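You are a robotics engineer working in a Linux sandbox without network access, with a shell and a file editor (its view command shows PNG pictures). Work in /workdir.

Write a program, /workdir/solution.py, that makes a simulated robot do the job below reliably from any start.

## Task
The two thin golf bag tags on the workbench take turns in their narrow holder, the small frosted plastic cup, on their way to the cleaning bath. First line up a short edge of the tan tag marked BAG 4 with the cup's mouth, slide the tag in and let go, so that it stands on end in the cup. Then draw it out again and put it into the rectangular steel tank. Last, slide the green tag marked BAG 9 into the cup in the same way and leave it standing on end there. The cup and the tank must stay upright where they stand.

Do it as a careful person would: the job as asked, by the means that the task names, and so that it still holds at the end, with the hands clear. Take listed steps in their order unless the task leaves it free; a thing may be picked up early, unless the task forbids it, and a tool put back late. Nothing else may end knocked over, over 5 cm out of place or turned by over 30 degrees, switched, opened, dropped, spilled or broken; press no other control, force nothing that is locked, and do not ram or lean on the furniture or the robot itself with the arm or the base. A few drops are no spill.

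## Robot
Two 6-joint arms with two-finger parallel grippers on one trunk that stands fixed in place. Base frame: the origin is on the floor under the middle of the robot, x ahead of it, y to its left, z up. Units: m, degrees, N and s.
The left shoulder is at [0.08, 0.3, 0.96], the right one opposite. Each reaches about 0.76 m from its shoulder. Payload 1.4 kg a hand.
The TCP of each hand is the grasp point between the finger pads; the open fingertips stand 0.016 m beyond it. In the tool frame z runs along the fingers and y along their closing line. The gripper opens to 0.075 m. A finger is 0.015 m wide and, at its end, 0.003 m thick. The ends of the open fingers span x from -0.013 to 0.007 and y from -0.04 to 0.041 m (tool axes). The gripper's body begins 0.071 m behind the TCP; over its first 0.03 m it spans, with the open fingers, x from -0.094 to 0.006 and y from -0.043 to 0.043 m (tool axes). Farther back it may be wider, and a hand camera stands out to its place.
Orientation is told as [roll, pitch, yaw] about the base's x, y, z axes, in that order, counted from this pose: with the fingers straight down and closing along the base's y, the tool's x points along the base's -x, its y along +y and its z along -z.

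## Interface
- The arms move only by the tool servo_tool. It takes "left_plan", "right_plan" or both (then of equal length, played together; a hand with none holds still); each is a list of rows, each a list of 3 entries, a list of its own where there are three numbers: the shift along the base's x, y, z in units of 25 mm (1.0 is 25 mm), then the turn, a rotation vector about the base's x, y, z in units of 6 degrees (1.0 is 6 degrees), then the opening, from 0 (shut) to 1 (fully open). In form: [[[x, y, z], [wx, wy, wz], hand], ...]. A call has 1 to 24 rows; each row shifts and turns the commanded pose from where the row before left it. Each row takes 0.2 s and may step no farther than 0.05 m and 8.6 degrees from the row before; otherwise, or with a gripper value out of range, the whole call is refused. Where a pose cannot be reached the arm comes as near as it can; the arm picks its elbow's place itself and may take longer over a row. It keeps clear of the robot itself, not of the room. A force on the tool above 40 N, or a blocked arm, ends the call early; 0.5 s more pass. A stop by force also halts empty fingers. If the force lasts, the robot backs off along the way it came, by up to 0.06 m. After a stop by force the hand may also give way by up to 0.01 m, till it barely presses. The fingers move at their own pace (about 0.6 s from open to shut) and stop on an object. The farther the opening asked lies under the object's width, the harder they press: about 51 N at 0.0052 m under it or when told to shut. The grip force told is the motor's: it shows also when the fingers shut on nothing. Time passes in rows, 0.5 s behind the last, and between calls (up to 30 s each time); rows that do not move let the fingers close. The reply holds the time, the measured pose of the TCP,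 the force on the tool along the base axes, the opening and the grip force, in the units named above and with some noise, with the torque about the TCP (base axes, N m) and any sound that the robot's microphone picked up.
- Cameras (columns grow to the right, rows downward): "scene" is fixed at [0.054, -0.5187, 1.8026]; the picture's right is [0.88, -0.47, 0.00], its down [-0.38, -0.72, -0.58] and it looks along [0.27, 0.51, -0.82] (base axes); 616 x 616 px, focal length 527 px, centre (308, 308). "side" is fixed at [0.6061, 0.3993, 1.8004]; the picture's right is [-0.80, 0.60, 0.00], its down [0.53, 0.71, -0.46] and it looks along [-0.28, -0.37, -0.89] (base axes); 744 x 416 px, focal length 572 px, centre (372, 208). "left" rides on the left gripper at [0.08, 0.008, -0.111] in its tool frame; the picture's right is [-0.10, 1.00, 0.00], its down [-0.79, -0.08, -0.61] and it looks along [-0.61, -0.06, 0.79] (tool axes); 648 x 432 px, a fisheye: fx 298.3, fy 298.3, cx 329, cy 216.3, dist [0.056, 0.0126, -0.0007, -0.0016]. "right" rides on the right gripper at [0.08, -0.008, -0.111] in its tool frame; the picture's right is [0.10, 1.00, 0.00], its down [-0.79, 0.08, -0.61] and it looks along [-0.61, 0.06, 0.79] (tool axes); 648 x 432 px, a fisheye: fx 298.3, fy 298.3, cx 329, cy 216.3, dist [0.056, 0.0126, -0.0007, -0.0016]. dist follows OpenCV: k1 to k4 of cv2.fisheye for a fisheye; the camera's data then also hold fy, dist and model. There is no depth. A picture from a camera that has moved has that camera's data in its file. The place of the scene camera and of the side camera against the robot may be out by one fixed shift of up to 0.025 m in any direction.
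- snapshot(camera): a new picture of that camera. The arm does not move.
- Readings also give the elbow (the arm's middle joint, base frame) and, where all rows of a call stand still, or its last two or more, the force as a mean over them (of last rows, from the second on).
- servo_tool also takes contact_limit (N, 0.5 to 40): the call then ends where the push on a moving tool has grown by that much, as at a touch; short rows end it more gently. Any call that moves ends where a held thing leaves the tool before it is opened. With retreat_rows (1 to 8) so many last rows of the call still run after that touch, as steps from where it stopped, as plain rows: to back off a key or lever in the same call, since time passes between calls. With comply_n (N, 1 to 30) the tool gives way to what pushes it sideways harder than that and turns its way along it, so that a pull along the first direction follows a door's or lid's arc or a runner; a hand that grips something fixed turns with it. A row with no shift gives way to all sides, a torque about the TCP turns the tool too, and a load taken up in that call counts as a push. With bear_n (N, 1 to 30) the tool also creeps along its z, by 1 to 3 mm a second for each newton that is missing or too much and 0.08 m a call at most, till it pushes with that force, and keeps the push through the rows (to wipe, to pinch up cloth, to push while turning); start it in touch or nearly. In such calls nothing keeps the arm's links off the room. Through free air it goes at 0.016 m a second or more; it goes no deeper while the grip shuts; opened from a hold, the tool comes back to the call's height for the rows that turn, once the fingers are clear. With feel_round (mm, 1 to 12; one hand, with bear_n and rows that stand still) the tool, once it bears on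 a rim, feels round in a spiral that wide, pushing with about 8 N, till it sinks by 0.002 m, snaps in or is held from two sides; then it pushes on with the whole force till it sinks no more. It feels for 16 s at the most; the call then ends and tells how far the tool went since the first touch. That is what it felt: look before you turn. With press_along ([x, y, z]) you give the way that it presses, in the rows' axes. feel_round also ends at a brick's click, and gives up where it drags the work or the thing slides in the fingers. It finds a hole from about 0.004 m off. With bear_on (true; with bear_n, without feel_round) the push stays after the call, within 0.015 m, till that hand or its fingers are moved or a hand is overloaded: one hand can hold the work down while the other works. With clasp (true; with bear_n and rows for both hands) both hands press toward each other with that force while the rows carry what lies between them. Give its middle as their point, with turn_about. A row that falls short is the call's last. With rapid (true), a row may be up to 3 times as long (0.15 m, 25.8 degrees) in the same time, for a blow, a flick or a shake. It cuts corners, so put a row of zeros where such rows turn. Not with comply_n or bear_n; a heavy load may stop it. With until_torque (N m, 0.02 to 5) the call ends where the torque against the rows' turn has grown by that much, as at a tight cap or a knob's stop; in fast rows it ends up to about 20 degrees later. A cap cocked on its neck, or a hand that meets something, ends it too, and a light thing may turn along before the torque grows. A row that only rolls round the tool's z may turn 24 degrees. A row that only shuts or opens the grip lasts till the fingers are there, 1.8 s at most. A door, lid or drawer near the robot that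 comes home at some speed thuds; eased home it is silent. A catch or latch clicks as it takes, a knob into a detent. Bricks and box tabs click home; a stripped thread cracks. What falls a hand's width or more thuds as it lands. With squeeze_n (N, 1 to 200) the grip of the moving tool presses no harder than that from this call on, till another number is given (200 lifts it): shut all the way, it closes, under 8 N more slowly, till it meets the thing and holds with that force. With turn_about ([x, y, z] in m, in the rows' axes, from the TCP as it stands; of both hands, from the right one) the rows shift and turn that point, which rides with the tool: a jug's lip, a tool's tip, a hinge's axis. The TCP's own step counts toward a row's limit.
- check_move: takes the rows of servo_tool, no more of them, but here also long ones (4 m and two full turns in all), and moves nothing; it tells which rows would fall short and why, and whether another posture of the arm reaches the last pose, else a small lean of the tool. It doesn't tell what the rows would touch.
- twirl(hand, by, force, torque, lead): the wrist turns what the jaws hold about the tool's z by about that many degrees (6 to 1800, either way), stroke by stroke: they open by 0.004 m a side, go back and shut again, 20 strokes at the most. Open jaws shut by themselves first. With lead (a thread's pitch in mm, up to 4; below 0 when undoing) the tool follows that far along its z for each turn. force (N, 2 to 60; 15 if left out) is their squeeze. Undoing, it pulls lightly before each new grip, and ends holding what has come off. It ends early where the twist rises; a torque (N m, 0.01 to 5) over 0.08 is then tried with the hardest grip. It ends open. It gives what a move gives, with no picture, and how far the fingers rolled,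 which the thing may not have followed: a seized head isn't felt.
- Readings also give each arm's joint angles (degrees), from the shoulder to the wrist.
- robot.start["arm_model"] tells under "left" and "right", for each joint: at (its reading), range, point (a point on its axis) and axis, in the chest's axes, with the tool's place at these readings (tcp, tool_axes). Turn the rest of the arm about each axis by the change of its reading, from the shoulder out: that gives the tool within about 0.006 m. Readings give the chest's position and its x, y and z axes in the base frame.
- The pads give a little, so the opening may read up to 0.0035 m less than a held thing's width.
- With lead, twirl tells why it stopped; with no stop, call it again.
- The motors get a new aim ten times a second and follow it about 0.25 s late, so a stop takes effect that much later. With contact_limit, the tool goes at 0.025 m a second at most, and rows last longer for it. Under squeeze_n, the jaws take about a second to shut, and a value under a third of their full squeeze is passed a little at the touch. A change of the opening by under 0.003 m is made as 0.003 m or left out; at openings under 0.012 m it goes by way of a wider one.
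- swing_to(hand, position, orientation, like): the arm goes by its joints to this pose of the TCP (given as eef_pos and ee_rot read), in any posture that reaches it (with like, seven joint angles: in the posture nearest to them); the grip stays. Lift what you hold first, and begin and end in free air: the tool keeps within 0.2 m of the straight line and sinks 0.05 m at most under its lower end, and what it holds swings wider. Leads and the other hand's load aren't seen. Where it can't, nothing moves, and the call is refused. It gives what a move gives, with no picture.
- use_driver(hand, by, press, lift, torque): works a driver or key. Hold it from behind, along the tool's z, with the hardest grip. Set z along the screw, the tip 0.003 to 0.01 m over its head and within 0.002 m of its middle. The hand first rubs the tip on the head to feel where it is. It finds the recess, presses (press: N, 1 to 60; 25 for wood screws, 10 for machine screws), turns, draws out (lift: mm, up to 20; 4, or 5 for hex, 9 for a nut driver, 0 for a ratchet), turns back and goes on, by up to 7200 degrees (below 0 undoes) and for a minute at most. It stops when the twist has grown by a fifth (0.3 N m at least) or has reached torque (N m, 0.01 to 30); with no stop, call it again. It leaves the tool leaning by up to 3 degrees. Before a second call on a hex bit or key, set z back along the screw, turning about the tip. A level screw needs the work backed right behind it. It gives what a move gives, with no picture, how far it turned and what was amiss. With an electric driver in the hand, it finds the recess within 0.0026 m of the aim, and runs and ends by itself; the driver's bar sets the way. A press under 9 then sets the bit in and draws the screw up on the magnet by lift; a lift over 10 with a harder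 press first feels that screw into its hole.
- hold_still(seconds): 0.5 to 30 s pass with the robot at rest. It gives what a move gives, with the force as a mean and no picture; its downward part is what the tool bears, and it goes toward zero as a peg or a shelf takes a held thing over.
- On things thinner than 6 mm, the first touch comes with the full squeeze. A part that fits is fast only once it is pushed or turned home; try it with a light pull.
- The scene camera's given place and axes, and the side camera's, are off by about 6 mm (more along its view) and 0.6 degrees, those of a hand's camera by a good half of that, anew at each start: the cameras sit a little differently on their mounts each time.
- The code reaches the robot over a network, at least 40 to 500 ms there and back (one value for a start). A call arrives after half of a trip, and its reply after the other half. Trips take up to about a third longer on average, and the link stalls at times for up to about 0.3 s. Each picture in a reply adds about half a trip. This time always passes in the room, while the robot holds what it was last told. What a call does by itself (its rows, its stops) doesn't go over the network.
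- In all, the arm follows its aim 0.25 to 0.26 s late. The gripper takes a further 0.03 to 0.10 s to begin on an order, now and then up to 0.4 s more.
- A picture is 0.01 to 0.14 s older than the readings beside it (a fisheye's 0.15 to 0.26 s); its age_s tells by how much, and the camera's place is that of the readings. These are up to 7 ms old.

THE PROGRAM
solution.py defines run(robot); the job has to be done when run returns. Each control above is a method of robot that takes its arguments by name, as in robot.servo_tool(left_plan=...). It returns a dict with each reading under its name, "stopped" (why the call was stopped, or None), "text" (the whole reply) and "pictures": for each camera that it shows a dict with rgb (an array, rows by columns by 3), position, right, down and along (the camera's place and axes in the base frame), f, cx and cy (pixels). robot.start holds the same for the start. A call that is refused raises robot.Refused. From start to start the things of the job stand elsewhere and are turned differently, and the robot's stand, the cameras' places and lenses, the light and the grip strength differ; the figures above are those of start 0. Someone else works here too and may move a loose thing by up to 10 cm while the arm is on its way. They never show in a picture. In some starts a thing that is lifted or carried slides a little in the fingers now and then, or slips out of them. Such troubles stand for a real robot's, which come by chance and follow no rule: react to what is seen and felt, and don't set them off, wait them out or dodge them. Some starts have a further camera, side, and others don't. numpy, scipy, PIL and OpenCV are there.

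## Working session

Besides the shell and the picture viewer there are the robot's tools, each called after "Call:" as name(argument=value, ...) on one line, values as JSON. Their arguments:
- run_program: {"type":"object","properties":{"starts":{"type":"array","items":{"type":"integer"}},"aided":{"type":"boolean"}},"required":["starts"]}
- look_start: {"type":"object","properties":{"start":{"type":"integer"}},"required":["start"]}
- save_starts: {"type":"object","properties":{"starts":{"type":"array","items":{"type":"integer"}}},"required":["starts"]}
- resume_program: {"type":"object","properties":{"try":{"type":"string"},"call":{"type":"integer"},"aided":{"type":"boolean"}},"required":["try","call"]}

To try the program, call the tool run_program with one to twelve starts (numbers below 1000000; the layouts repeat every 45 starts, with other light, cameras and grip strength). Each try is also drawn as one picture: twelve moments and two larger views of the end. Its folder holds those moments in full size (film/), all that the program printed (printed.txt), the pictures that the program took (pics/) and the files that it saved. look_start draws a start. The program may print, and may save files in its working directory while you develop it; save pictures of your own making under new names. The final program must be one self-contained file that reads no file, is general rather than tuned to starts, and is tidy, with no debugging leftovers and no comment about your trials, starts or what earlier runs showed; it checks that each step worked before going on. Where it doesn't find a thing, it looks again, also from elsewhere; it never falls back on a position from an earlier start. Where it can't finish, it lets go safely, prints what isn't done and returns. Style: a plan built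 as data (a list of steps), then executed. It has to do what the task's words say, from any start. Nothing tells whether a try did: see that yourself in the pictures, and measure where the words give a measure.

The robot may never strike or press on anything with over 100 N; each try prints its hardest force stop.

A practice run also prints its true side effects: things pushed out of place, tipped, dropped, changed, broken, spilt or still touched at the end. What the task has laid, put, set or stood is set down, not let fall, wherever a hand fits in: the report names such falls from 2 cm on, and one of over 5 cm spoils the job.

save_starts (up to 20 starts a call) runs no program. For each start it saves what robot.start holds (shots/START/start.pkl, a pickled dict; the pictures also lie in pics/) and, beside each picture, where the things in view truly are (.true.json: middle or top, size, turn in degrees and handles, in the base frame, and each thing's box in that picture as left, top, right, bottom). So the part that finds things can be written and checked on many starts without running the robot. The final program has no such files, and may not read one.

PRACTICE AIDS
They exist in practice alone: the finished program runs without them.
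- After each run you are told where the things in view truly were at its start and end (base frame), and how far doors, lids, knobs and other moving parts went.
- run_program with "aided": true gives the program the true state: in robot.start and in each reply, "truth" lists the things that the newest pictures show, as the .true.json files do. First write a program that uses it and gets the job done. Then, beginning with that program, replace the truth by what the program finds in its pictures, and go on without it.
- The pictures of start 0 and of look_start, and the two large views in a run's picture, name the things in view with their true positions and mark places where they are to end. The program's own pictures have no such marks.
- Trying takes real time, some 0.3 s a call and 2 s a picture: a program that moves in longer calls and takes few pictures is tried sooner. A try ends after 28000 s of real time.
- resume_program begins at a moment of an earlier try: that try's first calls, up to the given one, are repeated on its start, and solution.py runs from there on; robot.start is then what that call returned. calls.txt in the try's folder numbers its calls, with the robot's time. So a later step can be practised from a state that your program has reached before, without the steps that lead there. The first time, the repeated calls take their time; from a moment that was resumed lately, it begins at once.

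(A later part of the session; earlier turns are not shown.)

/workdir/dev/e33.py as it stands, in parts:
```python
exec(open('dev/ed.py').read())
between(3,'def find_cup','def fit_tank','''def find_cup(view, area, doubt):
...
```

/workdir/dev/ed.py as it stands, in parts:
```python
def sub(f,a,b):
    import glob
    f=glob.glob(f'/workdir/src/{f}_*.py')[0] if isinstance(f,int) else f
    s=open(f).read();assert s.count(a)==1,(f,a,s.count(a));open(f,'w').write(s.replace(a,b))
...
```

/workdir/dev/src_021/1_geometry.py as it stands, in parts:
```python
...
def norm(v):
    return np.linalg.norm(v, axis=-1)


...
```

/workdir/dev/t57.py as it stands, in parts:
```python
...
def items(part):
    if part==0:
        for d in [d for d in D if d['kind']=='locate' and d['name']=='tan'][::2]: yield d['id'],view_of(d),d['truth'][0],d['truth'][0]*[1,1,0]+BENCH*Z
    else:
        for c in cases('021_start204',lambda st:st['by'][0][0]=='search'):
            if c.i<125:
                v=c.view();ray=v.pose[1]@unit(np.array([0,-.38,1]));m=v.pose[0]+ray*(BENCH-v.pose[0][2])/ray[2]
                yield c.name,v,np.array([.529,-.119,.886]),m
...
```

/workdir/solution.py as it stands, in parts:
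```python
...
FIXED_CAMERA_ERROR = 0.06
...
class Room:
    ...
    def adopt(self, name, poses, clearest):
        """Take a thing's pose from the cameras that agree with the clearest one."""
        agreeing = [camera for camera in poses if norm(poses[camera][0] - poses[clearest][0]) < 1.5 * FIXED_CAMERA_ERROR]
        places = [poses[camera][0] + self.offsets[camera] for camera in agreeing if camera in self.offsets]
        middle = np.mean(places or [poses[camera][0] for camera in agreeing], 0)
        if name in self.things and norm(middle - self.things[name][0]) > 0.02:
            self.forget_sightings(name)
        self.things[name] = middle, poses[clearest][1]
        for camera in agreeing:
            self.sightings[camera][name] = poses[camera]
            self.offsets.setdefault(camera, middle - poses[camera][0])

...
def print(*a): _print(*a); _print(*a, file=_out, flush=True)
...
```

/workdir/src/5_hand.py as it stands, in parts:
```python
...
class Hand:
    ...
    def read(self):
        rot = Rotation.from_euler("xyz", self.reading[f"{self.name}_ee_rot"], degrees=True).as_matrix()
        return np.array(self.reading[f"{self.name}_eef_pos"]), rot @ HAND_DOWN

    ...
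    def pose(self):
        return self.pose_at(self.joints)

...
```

```bash
cd /workdir && cp -r src dev/src_025 && python - <<'E'
exec(open('dev/ed.py').read())
sub(4, """        agreeing = [camera for camera in poses if norm(poses[camera][0] - poses[clearest][0]) < 1.5 * FIXED_CAMERA_ERROR]
""", """        agreeing = [camera for camera, pose in poses.items()
                    if norm(pose[0] - poses[clearest][0]) < 1.5 * FIXED_CAMERA_ERROR]
""")
E
cat src/*.py > solution.py && python -c "import ast;ast.parse(open('solution.py').read());import solution;print('ok')" && awk 'length>120' solution.py | wc -l && grep -n "open(\|truth\|pickle\|imwrite\|time\.\|sleep" solution.py; cat src/1_geometry.py src/5_hand.py
```

```text
ok
0
"""Stand two bag tags in turn in a narrow cup; the first goes on into the steel tank.

A tag is pinched by its long edges at one end with the hand leaning back, so
that a quarter turn of the wrist hangs it over the cup. It is drawn out again by
its faces. Every close move is made relative to what the hand's camera sees,
since the joint readings are off by millimetres and degrees.

Units are metres and degrees. A pose is a pair (position, rotation matrix).
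"""
import itertools
from collections import namedtuple

import cv2
import numpy as np
from scipy.ndimage import gaussian_filter, map_coordinates
from scipy.optimize import least_squares
from scipy.spatial.transform import Rotation

# ---------------------------------------------------------------- the things

BENCH = 0.88
TAGS = ("tan", "green")
TAG_LENGTH, TAG_WIDTH, TAG_THICK = 0.084, 0.05, 0.005
LABEL_LENGTH, LABEL_WIDTH = 0.06, 0.028
CUP_HEIGHT, CUP_WALL = 0.09, 0.002
CUP_RIM, CUP_FOOT = 0.0312, 0.0284  # radii at the middle of the wall
TANK_LENGTH, TANK_WIDTH, TANK_HEIGHT, TANK_HANDLES = 0.15, 0.11, 0.069, 0.1
FLOOR = 0.004  # thickness of the bottom of the cup and of the tank
TANK_LEVEL = 0.027  # where a tag comes to lie in the tank

# ---------------------------------------------------------------- geometry

X, Y, Z = np.eye(3)
HAND_DOWN = np.diag([-1.0, 1.0, -1.0])


def turn(axis, degrees):
    return Rotation.from_rotvec(np.multiply.outer(degrees, axis), degrees=True).as_matrix()


def rotvec(rot):
    return Rotation.from_matrix(rot).as_rotvec(degrees=True)


def norm(v):
    return np.linalg.norm(v, axis=-1)


def unit(v):
    return v / np.maximum(norm(v), 1e-12)[..., None]


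def heading(degrees):
    a = np.radians(degrees)
    return np.stack([np.cos(a), np.sin(a), 0 * a], -1)


def azimuth(v):
    return np.degrees(np.arctan2(v[..., 1], v[..., 0]))


def sweep(start, end):
    """Azimuths that lead from one to another in steps of up to 10 degrees."""
    way = (end - start + 180) % 360 - 180
    return start + np.linspace(0, way, int(np.ceil(abs(way) / 10)) + 1)[1:]


def dot(a, b):
    return np.sum(a * b, -1)


def angle_between(a, b):
    return np.degrees(np.arctan2(norm(np.cross(a, b)), dot(a, b)))


def align(a, b):
    """The smallest rotation that takes direction a to direction b."""
    return turn(unit(np.cross(a, b)), angle_between(a, b))


def orthonormal(matrix):
    u, _, vt = np.linalg.svd(np.asarray(matrix, float))
    return u @ vt


def hand_rotation(towards, tilt):
    """Fingers tilted from straight down towards an azimuth, the camera behind them."""
    return turn(Z, towards) @ turn(Y, -tilt) @ HAND_DOWN


def rotate(rot, v):
    return np.einsum("...ij,...j->...i", rot, v)


def compose(a, b):
    return a[0] + rotate(a[1], b[0]), a[1] @ b[1]


def invert(pose):
    back = np.swapaxes(pose[1], -1, -2)
    return -rotate(back, pose[0]), back


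def place(pose, points):
    """Points of a thing's own frame as they lie when it has this pose, or each of many poses."""
    if np.ndim(pose[0]) > 1:
        return pose[0][:, None] + points @ np.swapaxes(pose[1], -1, -2)
    return pose[0] + points @ pose[1].T


def shifted(pose, by):
    return pose[0] + by, pose[1]


def pick(poses, index):
    return poses[0][index], poses[1][index]


def grid(*axes):
    return np.stack(np.meshgrid(*axes, indexing="ij"), -1).reshape(-1, len(axes))


def span(reach, step):
    n = int(round(reach / step))
    return np.arange(-n, n + 1) * step


# ---------------------------------------------------------------- kinematics

SIDES = {"left": 1, "right": -1}
UPPER_ARM, FOREARM, WRIST_LINK, SHOULDER_OUT, ELBOW_ZERO = 0.264, 0.2522, 0.0741, 0.02, 13.8
WRIST_IN_TOOL = np.array([-0.044, 0.0, -0.1662])
JOINT_LOW = np.array([-140.0, -88.0, 17.0, -88.0, -88.0, -118.0])
JOINT_HIGH = np.array([140.0, 118.0, 175.0, 88.0, 88.0, 118.0])


def arm_base(hand):
    return np.array([0.06, 0.3 * SIDES[hand], 0.96])


def joints_for(hand, pose):
    """Inverse kinematics with the elbow up; the arm is left straight if it falls short."""
    position, rot = pose
    wrist = position + rot @ WRIST_IN_TOOL - arm_base(hand)
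    swing = azimuth(wrist)
    out, across = heading(swing), heading(swing + 90)
    fingers = rot[..., 2]
    pitch = np.arctan2(dot(fingers, out), -fingers[..., 2])
    reach = dot(wrist, out) - SHOULDER_OUT - WRIST_LINK * np.sin(pitch)
    rise = wrist[..., 2] + WRIST_LINK * np.cos(pitch)
    length = np.clip(np.hypot(reach, rise), 0.05, UPPER_ARM + FOREARM - 1e-9)
    at_shoulder = np.arccos((UPPER_ARM**2 + length**2 - FOREARM**2) / (2 * UPPER_ARM * length))
    at_elbow = np.arccos((UPPER_ARM**2 + FOREARM**2 - length**2) / (2 * UPPER_ARM * FOREARM))
    shoulder = np.degrees(np.arctan2(reach, rise) - at_shoulder)
    elbow = 180 - np.degrees(at_elbow) + ELBOW_ZERO
    hinge = out * np.cos(pitch)[..., None] + Z * np.sin(pitch)[..., None]
    return np.stack([swing, shoulder, elbow, 180 - np.degrees(pitch) - shoulder - elbow,
                     np.degrees(np.arcsin(np.clip(dot(fingers, across), -1, 1))),
                     np.degrees(np.arctan2(-dot(rot[..., 1], hinge), -dot(rot[..., 0], hinge)))], -1)


def slack(joints):
    """Degrees left to the nearest joint limit; 2 mm left to the stretched arm count as one."""
    stretch = (UPPER_ARM + FOREARM) * (1 - np.cos(np.radians(joints[..., 2] - ELBOW_ZERO) / 2))
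    return np.minimum(np.minimum(joints - JOINT_LOW, JOINT_HIGH - joints).min(-1), stretch / 0.002)


def forward(hand, joints):
    """Tool positions, tool rotations and points along the arm for rows of joint angles."""
    swing, shoulder, elbow, bend, yaw, roll = np.atleast_2d(joints).T
    out = heading(swing)

    def link(length, from_up):
        a = np.radians(from_up)[:, None]
        return length * (out * np.sin(a) + Z * np.cos(a))

    at_elbow = arm_base(hand) + SHOULDER_OUT * out + link(UPPER_ARM, shoulder)
    at_bend = at_elbow + link(FOREARM, shoulder + elbow - ELBOW_ZERO)
    down = shoulder + elbow + bend
    wrist = at_bend + link(WRIST_LINK, down)
    rot = turn(Z, swing) @ turn(Y, down - 180) @ turn(X, yaw) @ HAND_DOWN @ turn(Z, -roll)
    links = [at_elbow, (at_elbow + at_bend) / 2, at_bend, wrist, wrist + link(0.04, down - 90)]
    return wrist - rot @ WRIST_IN_TOOL, rot, np.stack(links, 1)


# ---------------------------------------------------------------- the hands

FULL_OPENING = 0.075
ROW_SHIFT, ROW_TURN, MOST_ROWS = 0.025, 6.0, 24
FINGER_PROFILE = np.array([[-4.7, 3, 15.5, 2], [-17, 5, 1.7, 3], [-29, 7, -13, 3], [-47, 14.5, -31, 4],
                           [-70, 22, -49, 5], [-90, 22, -65, 6]])  # far x, thickness, z (mm), points
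LINK_RADIUS = 0.05
SAFE_HEIGHT = BENCH + 0.125
OFFSET_DOUBT = np.array([0.7, 1.2, 1.2, 1.5, 1.5, 4.0])  # degrees by which the joints' readings may be out
TOPS = {"tan": 0.0, "green": 0.0, "cup": CUP_HEIGHT, "tank": TANK_HEIGHT}  # where a thing is measured best
FIRST_LEAD, MOST_LEAD = np.array([0.08, 0.55, 0.4, 0.35, 0.25, 0.2]), 1.6  # degrees, joint by joint


class Trouble(Exception):
    """Something did not go as planned; the step is tried again from a fresh look."""


def hand_spheres(opening, held=None):
    """Centres in the tool frame and radii of spheres that stand for a hand and what it holds."""
    parts = [(grid(np.linspace(far, 6, int(count)), [-500 * opening - thick, 500 * opening + thick], [z]) / 1000, 0.0)
             for far, thick, z, count in FINGER_PROFILE]
    parts += [(grid(np.linspace(-0.094, 0.006, 6), span(0.043, 0.043 / 2), [-0.071, -0.101]), 0.0),
              ([[-0.044, 0, -0.135]], 0.04), ([[0.08, 0, -0.111]], 0.03), ([[0.04, 0, -0.125]], 0.012)]
    if held is not None:
        parts.append((place(held, TAG_POINTS), TAG_THICK / 2))
    return np.vstack([points for points, _ in parts]), np.concatenate([[r] * len(points) for points, r in parts])


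class Hand:
    """One arm: where it is, what it holds, and how it moves and looks."""

    def __init__(self, robot, room, name):
        self.robot, self.room, self.name = robot, room, name
        self.reading = robot.start
        self.aim = self.read()
        self.adrift = False  # after a stop, the commanded pose is only known roughly
        self.opening = FULL_OPENING
        self.lead = np.array([-FIRST_LEAD, FIRST_LEAD])  # for joints that turn backwards and forwards
        self.offsets = np.zeros(6)  # the true joint angles less those that are read
        self.sightings = []
        self.mishaps = []  # the postures in which there was trouble
        self.mount, self.mount_match = drawn_mount(name), 0.0
        self.tag, self.grip = None, None  # the tag in the hand, and its pose in the tool frame
        self.held_width, self.grip_seen = 0.0, False
        self.calibrate(robot.start["pictures"][name])

    def read(self):
        rot = Rotation.from_euler("xyz", self.reading[f"{self.name}_ee_rot"], degrees=True).as_matrix()
        return np.array(self.reading[f"{self.name}_eef_pos"]), rot @ HAND_DOWN

    @property
    def joints(self):
        return joints_for(self.name, self.read())

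    @property
    def pose(self):
        return self.pose_at(self.joints)

    @property
    def width(self):
        return self.reading[f"{self.name}_gripper_width"]

    def pose_at(self, joints):
        return pick(forward(self.name, joints + self.offsets), 0)

    def joints_for(self, pose):
        return joints_for(self.name, pose) - self.offsets

    def reaching(self, pose, within):
        joints = np.clip(self.joints_for(pose), JOINT_LOW, JOINT_HIGH)
        if norm(self.pose_at(joints)[0] - pose[0]) > within:
            raise Trouble(f"the {self.name} arm can't reach far enough")
        return joints

    def spheres(self, joints, opening, held):
        """Spheres for the hand and the arm in the room, for rows of joint angles."""
        *poses, links = forward(self.name, joints + self.offsets)
        points, radii = hand_spheres(opening, held)
        return np.concatenate([place(poses, points), links], 1), np.append(radii, [LINK_RADIUS] * links.shape[1])

    def strain(self, poses, opening, held=None, ignore=(), hollow=False, wanted=0.03):
        """A cost for each of many poses: high near joint limits, things and repeated mishaps, infinite beyond."""
        joints = self.joints_for(poses)
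        cost, usable = np.full(len(joints), np.inf), slack(joints) > 1
        if usable.any():
            points, radii = self.spheres(joints[usable], opening, held)
            bulky = radii > 0.01
            gap = np.minimum(self.room.clearance(points, radii, ignore, hollow),
                             (points[:, bulky, 2] - radii[bulky]).min(1) - BENCH)
            left = slack(joints[usable])
            cost[usable] = (0.1 * np.maximum(16 - left, 0) ** 2 + 4 * np.maximum(5 - left, 0) ** 2
                            + 60 * np.maximum(1 - gap / wanted, 0) ** 2 + np.where(gap > 0.003, 0, np.inf)
                            + 300 * self.room.intrusion(points, radii))
        mishaps = sum(np.exp(-(norm(joints - posture) / 20) ** 2) for posture in self.mishaps)
        return cost + 25 * np.maximum(mishaps - 1, 0)

    # looking

    def calibrate(self, picture):
        mount, match = measure_mount(self.name, picture, self.width)
        if match > self.mount_match:
            self.mount, self.mount_match = mount, match

    def look(self):
        """A view from the hand's camera, with the hand itself marked as hidden."""
        picture = self.robot.snapshot(camera=self.name)["pictures"][self.name]
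        if self.mount_match < 0.9 and self.tag is None:
            self.calibrate(picture)
        view = View(picture, compose(self.pose, self.mount))
        for side in (1, -1):
            view.cover(place(self.pose, finger_edge(side, self.width)))
        view.cover(place(self.pose, grid(span(0.047, 0.005) - 0.042, span(0.065, 0.01), [-0.06, -0.085])))
        if self.tag:
            self.track(view)
            view.cover(place(compose(self.pose, self.grip), TAG_CORNERS))
        return view

    def track(self, view):
        """Measure how the held tag sits in the fingers, where it may have slid and swivelled."""
        if self.width < TAG_WIDTH / 2:
            return
        found, either_side = [], self.tag in self.room.overturned
        for swivel in (0, 15, -15, 30, -30):
            guess = compose((FINGERTIP - turn(Y, swivel) @ FINGERTIP, turn(Y, swivel)), self.grip)
            seen, match = fit_tag(view, self.tag, compose(self.pose, guess), [0.008] * 3 + [8] * 3, 0.016, either_side)
            grip = compose(invert(self.pose), seen)
            if abs(grip[0][1]) < 0.0035:  # midway between the fingers
                found.append((grip, match))
                if match > 0.9:
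                    break
        best = best_of(found, 0.7)
        self.grip_seen = bool(best)
        if best:
            self.grip = best[0]

    def learn(self, name, seen, view):
        """Correct the joints' offsets and a view by a thing that it shows; returns the thing's true pose."""
        top = compose(invert(self.pose), (place(seen, TOPS[name] * Z), seen[1]))
        self.sightings.append((name, self.joints, *top))
        self.offsets = least_squares(self.discrepancies, self.offsets).x
        view.pose = compose(self.pose, self.mount)
        return upright(shifted(compose(self.pose, top), -TOPS[name] * Z))

    def discrepancies(self, offsets):
        """With the right offsets, things are seen upright on the bench, and mostly where they were seen last."""
        names, joints, *tops = map(np.array, zip(*self.sightings))
        points, rots = compose(forward(self.name, joints + offsets), tops)
        heights = [BENCH + (TOPS[name] or TAG_THICK / 2) for name in names]
        last = [max(np.flatnonzero(names[:k] == name), default=k) for k, name in enumerate(names)]
        turned = (azimuth(rots[..., 0]) - azimuth(rots[last, :, 0]) + 90) % 180 - 90
        misses = np.column_stack([np.degrees(rots[:, :2, 2]), turned * (names != "cup"),
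                                  (points[:, 2] - heights) / 0.003, (points - points[last])[:, :2] / 0.003])
        return np.append(offsets / OFFSET_DOUBT, np.arcsinh(misses))

    # moving

    def play(self, aims, rest=1):
        """Command a row for each of these poses (as they are read), then stand still."""
        rows = []
        for aim in aims + aims[-1:] * rest:
            rows.append([((aim[0] - self.aim[0]) / ROW_SHIFT).tolist(),
                         (rotvec(aim[1] @ self.aim[1].T) / ROW_TURN).tolist(), self.opening / FULL_OPENING])
            self.aim = aim
        for first in range(0, len(rows), MOST_ROWS):
            self.reading = self.robot.servo_tool(**{f"{self.name}_plan": rows[first:first + MOST_ROWS]})
            self.adrift |= any("out of reach" in key for key in self.reading)
            if self.reading["stopped"]:
                break
        if self.reading["stopped"] or norm(self.aim[0] - self.read()[0]) > 0.03:
            self.aim, self.adrift = self.read(), True
            raise Trouble(f"the {self.name} arm stopped: {self.reading['stopped'] or 'it fell short'}")
        if self.has_lost_tag():
            raise Trouble(f"the {self.tag} tag has slipped")

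    def straight_to(self, aim, pace):
        shift, spin = aim[0] - self.aim[0], rotvec(aim[1] @ self.aim[1].T)
        count = int(max(norm(shift) / pace, norm(spin) / 5)) + 1
        self.play([(self.aim[0] + shift * share, turn(unit(spin), norm(spin) * share) @ self.aim[1])
                   for share in np.arange(1, count + 1) / count])

    def move(self, pose, pace=0.012, nudges=2, within=0.0015):
        """Go straight to a pose and, if it is in free air, nudge the arm on till it is there.

        Friction keeps each joint short of its aim, so the aim leads by as much as it last trailed.
        Returns by how much the hand misses the pose.
        """
        wanted = self.reaching(pose, 0.005)
        for _ in range(1 + nudges):
            way = wanted - self.joints
            aim = wanted + self.lead.mean(0) + np.ptp(self.lead, axis=0) / 2 * np.clip(way / 0.2, -1, 1)
            aim = np.clip(aim, JOINT_LOW, JOINT_HIGH)
            self.straight_to(pick(forward(self.name, aim), 0), pace)
            if nudges:
                trail = np.clip(aim - self.joints, -MOST_LEAD, MOST_LEAD)
                self.lead += 0.6 * (trail - self.lead) * [way < -0.2, way > 0.2]
            if norm(pose[0] - self.pose[0]) < within and norm(rotvec(pose[1] @ self.pose[1].T)) < 600 * within:
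                break
        return self.pose[0] - pose[0]

    def lower(self, pose):
        """Come down to a pose by ever shorter steps, so as not to overshoot; returns whether the way was free."""
        self.move(shifted(pose, 0.006 * Z), pace=0.008, nudges=0)
        for longest in (0.006, 0.004, 0.003):
            way = pose[0] - self.pose[0]
            if way[2] < -0.0012:
                self.shift(way * min(0.8, longest / norm(way)))
        return self.pose[0][2] - pose[0][2] < 0.004

    def shift(self, by, pace=0.012):
        self.straight_to(shifted(self.aim, by), pace)

    def set_opening(self, opening):
        self.opening = opening
        self.play([self.aim], rest=2)

    def hold(self, name, pose):
        self.tag, self.grip, self.held_width = name, compose(invert(self.pose), pose), self.width

    def let_go(self, opening):
        self.tag = self.grip = None
        self.set_opening(opening)

    def rise(self):
        """Go straight up till the hand and what it holds are clear of the things, or the joints end."""
        points, radii = hand_spheres(self.width, self.grip)
        missing = SAFE_HEIGHT - (place(self.pose, points)[:, 2] - radii).min()
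        lifts = [lift for lift in np.arange(0.01, missing, 0.005)
                 if slack(joints_for(self.name, shifted(self.aim, lift * Z))) > 0.5]
        if lifts:
            self.shift(lifts[-1] * Z, pace=0.02)

    def withdraw(self):
        """After trouble: give up a grip that has failed, and get clear."""
        if self.has_lost_tag():
            self.tag = self.grip = None
        if self.tag is None and self.opening == 0:
            self.set_opening(min(self.width + 0.012, FULL_OPENING))
        self.rise()

    def has_lost_tag(self):
        return self.tag is not None and self.width < self.held_width - 0.002

    def regain_aim(self):
        """Command the present pose outright, so that further steps count from a known one."""
        position, orientation, joints = (self.reading[f"{self.name}_{key}"]
                                         for key in ("eef_pos", "ee_rot", "joint angles"))
        self.aim, self.adrift = self.read(), False
        self.reading = self.robot.swing_to(hand=self.name, position=position, orientation=orientation, like=joints)

    def park(self):
        s = SIDES[self.name]
        pose = np.array([0.2, 0.52 * s, 1.13]), hand_rotation(55 * s, 30)
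        if norm(pose[0] - self.aim[0]) > 0.01:
            self.rise()
            self.travel(pose)

    def travel(self, pose):
        """Go to a pose by the joints, with the arm raised on the way as far as things require."""
        if self.adrift:
            self.regain_aim()
        start, goal = joints_for(self.name, self.aim), self.reaching(pose, 0.012)
        shoulder = np.eye(6)[1]
        routes = [np.array([start, start - first * shoulder, goal - second * shoulder, goal])
                  for first, second in itertools.product((0, 5, 10, 16, 24), repeat=2)]
        route = min(routes, key=self.route_cost)
        self.play(self.aims_along(route))

    def route_cost(self, route):
        joints = np.vstack([np.linspace(a, b, 3 + int(abs(b - a).max() / 3)) for a, b in zip(route, route[1:])])
        points, radii = self.spheres(joints, max(self.width, self.opening), self.grip)
        gaps = np.minimum(self.room.clearance(points, radii), (points[..., 2] - radii).min(1) - BENCH)
        from_ends = np.minimum(*(norm(points - points[end]).max(1) for end in (0, -1)))
        wanted = np.minimum(min(gaps[0], gaps[-1]) + 0.4 * from_ends, 0.04)
        intrusion = self.room.intrusion(points, radii)
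        return (abs(np.diff(route, axis=0)).max(1).sum() + 10000 * np.maximum(wanted - gaps, 0).max()
                + 1000 * intrusion.max() + 20 * intrusion.sum())

    def aims_along(self, route):
        aims = []
        for a, b in zip(route, route[1:]):
            positions, rotations, _ = forward(self.name, np.linspace(a, b, 21))
            turns = norm(rotvec(rotations[1:] @ np.swapaxes(rotations[:-1], 1, 2)))
            count = int(np.ceil(20 * max(norm(np.diff(positions, axis=0)).max() / 0.035, turns.max() / 7.5) - 1e-6))
            if count:
                aims += zip(*forward(self.name, np.linspace(a, b, count + 1)[1:])[:2])
        return aims or [self.aim]
```

```bash
cd /workdir && grep -n '#\|"""' src/2_vision.py src/3_finding.py src/6_planning.py
```

```text
src/2_vision.py:2:# ---------------------------------------------------------------- cameras
src/2_vision.py:5:    """A picture, its lens, the camera's pose and the pixels that show the room."""
src/2_vision.py:15:        self.veil = self.blue - 0.5 * self.red  # high on frosted plastic, low on wood
src/2_vision.py:22:        """High on thin shiny wires, whatever they mirror."""
src/2_vision.py:28:        """The three colours, on a scale that makes an edge as clear in the shade as in the light."""
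src/2_vision.py:49:        """Mark what lies behind the hull of these points as hidden."""
src/2_vision.py:65:# ---------------------------------------------------------------- outlines
src/2_vision.py:68:    """Points on a thing's edges, with the edges' directions and their darker sides.
src/2_vision.py:71:    """
src/2_vision.py:102:TAG_EDGE = rectangle(TAG_LENGTH - 0.001, TAG_WIDTH - 0.001, 0, 0.004, (14, 12))  # the edges are rounded
src/2_vision.py:104:TANK_WIRES = sum((wire for x in (-0.0745, 0.0745) for wire in (  # the rim and the two handles
src/2_vision.py:112:    """A tag's silhouette, seen from a point (or each of many) in its own frame."""
src/2_vision.py:119:    """The cup's rim, floor and two flanks, seen from a point in its own frame."""
src/2_vision.py:141:    """How clearly the image steps down along the normals or, for a ridge, shows a bright line.
src/2_vision.py:144:    """
src/2_vision.py:158:    """Move a pose till a shape (an outline, or a function of the eye) lies on the picture's edges.
src/2_vision.py:162:    """
src/2_vision.py:208:    """Draw poses ever more narrowly round those that put some points on bright lines of an image."""
src/2_vision.py:223:# ---------------------------------------------------------------- the hand's camera
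src/2_vision.py:231:    """Pose of the hand's camera in the tool frame, as designed."""
src/2_vision.py:251:    """The camera's true pose on the hand, from the fingers' outline, and the share that matched."""
src/3_finding.py:2:# ---------------------------------------------------------------- finding the things
src/3_finding.py:14:PLAIN = {"tan": 2.0, "green": 3.0}  # the most contrast that the grain of a picture gives a tag's back
src/3_finding.py:23:    """The silhouettes of cups that stand at these points."""
src/3_finding.py:35:    """How much brighter closed loops of points are inside than outside, from -1 to 1."""
src/3_finding.py:47:    """The places of an area (middle, reach) that are in sight, and the pixels of some probes round each."""
src/3_finding.py:55:    """Places in an area where the image is brighter than the bench at the probes."""
src/3_finding.py:62:    """The poses with the best scores (by yaw and place) that lie apart, each with its score."""
src/3_finding.py:78:    """The best of some pairs (pose, quality), or None if none is good enough."""
src/3_finding.py:83:    """Spread of a fit for a thing on the bench; doubt is the camera's error in height and tilt."""
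src/3_finding.py:88:    """The name of the tag whose label lies at this pose, or None."""
src/3_finding.py:110:    return pose, share**2  # plain edges match by chance more easily than a label's
src/3_finding.py:123:    """A tag that lies face up in an area."""
src/3_finding.py:131:    """A tag that lies face down in an area: a plain patch of its colour with an edge all round."""
src/3_finding.py:143:    """An image in which a tag is brighter than frosted plastic and steel."""
src/3_finding.py:148:    """Of many poses for a tag, the one that stands out most from what lies around it, and by how much."""
src/3_finding.py:161:    """A tag on end: its x axis up, its z axis towards an azimuth, to which its top leans."""
src/3_finding.py:179:    """How much of what is in sight inside the tank has the tan tag's colour, in tag areas."""
src/3_finding.py:190:    in_sight = 0.28 if view.pixel_size(pose[0]) < 0.0008 else 0.5  # from close by, a held tag hides much of it
src/3_finding.py:195:    """From close by, an error in the camera's tilt makes the bench seem higher or lower: so levels are tried."""
src/3_finding.py:211:    """The tank as a hand's camera sees it, by its rim and handles."""
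src/3_finding.py:232:    """Measure a thing that is known to lie within off of a pose; returns its pose and match, or None."""
src/3_finding.py:240:    """A thing's pose and how well it matched, or None."""
src/6_planning.py:2:# ---------------------------------------------------------------- where the hands must be
src/6_planning.py:5:FLARE = 43  # degrees by which a finger widens on the side away from the camera
src/6_planning.py:14:TIPPING = [  # the tag's lean, how far the fingertips reach below its top, and the opening
src/6_planning.py:19:    """The hand's pose that has the middle of its tips over a point, their lowest corner level with it."""
src/6_planning.py:25:    """The hand's pose at the long edges of a lying tag, in the tag's frame."""
src/6_planning.py:33:    """The hand's pose that hangs its tag on end, with the lower edge this high over the cup's rim."""
src/6_planning.py:39:    """How far a tag can go into the cup with the fingers still clear of the rim."""
src/6_planning.py:45:    """The hand with its tips this deep in the cup, and the fingers centred in the mouth."""
src/6_planning.py:51:    """The greatest depth of the fingertips in the cup at which the camera still looks down on the rim."""
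src/6_planning.py:56:    """The lowest of some costs, and the entries of the columns that go with it."""
src/6_planning.py:62:    """The cheapest of some options that each begin with their cost, without the cost."""
src/6_planning.py:70:    """A pose in free air from which the hand's camera sees a point, with what it holds over the bench."""
src/6_planning.py:88:    """How far back and aside a tag must hang for the camera to see this share of the cup's rim past it."""
src/6_planning.py:101:    """The hand's poses for laying its tag on a floor, so that it falls one way and ends round a middle.
src/6_planning.py:105:    """
src/6_planning.py:116:    """Costs and poses for laying a tag, held by its faces, flat with its middle at one of these points."""
src/6_planning.py:144:    """What it will cost this hand to lay a tag in the tank that it has drawn with this tilt."""
src/6_planning.py:151:    """For each azimuth, the cost of turning a tag in the cup from there to the best one nearby, and that one."""
src/6_planning.py:158:    """For each azimuth to reach into the cup by: the cost, and the azimuth to come out by."""
src/6_planning.py:167:    """The hand, its tilt and its azimuths in and out for drawing a tag from the cup by its faces."""
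src/6_planning.py:176:    """For each azimuth to leave a tag in the cup by: what drawing it out again will cost, if that is due."""
src/6_planning.py:186:    """The cost of standing a tag in the cup, the azimuth to go in by and the one to let go by."""
src/6_planning.py:196:    """For each hand: what the way into the cup will cost once it holds a tag by its end."""
src/6_planning.py:210:    """The hand, the tag's pose, the hold and the opening for pinching a tag off the bench.
src/6_planning.py:213:    """
src/6_planning.py:231:    """The hand's pose on its tag once that lies on the bench, however it has swivelled in the fingers."""
src/6_planning.py:239:    """A place on bare wood for the tag in the hand, where a hand can then take it by its end."""
```

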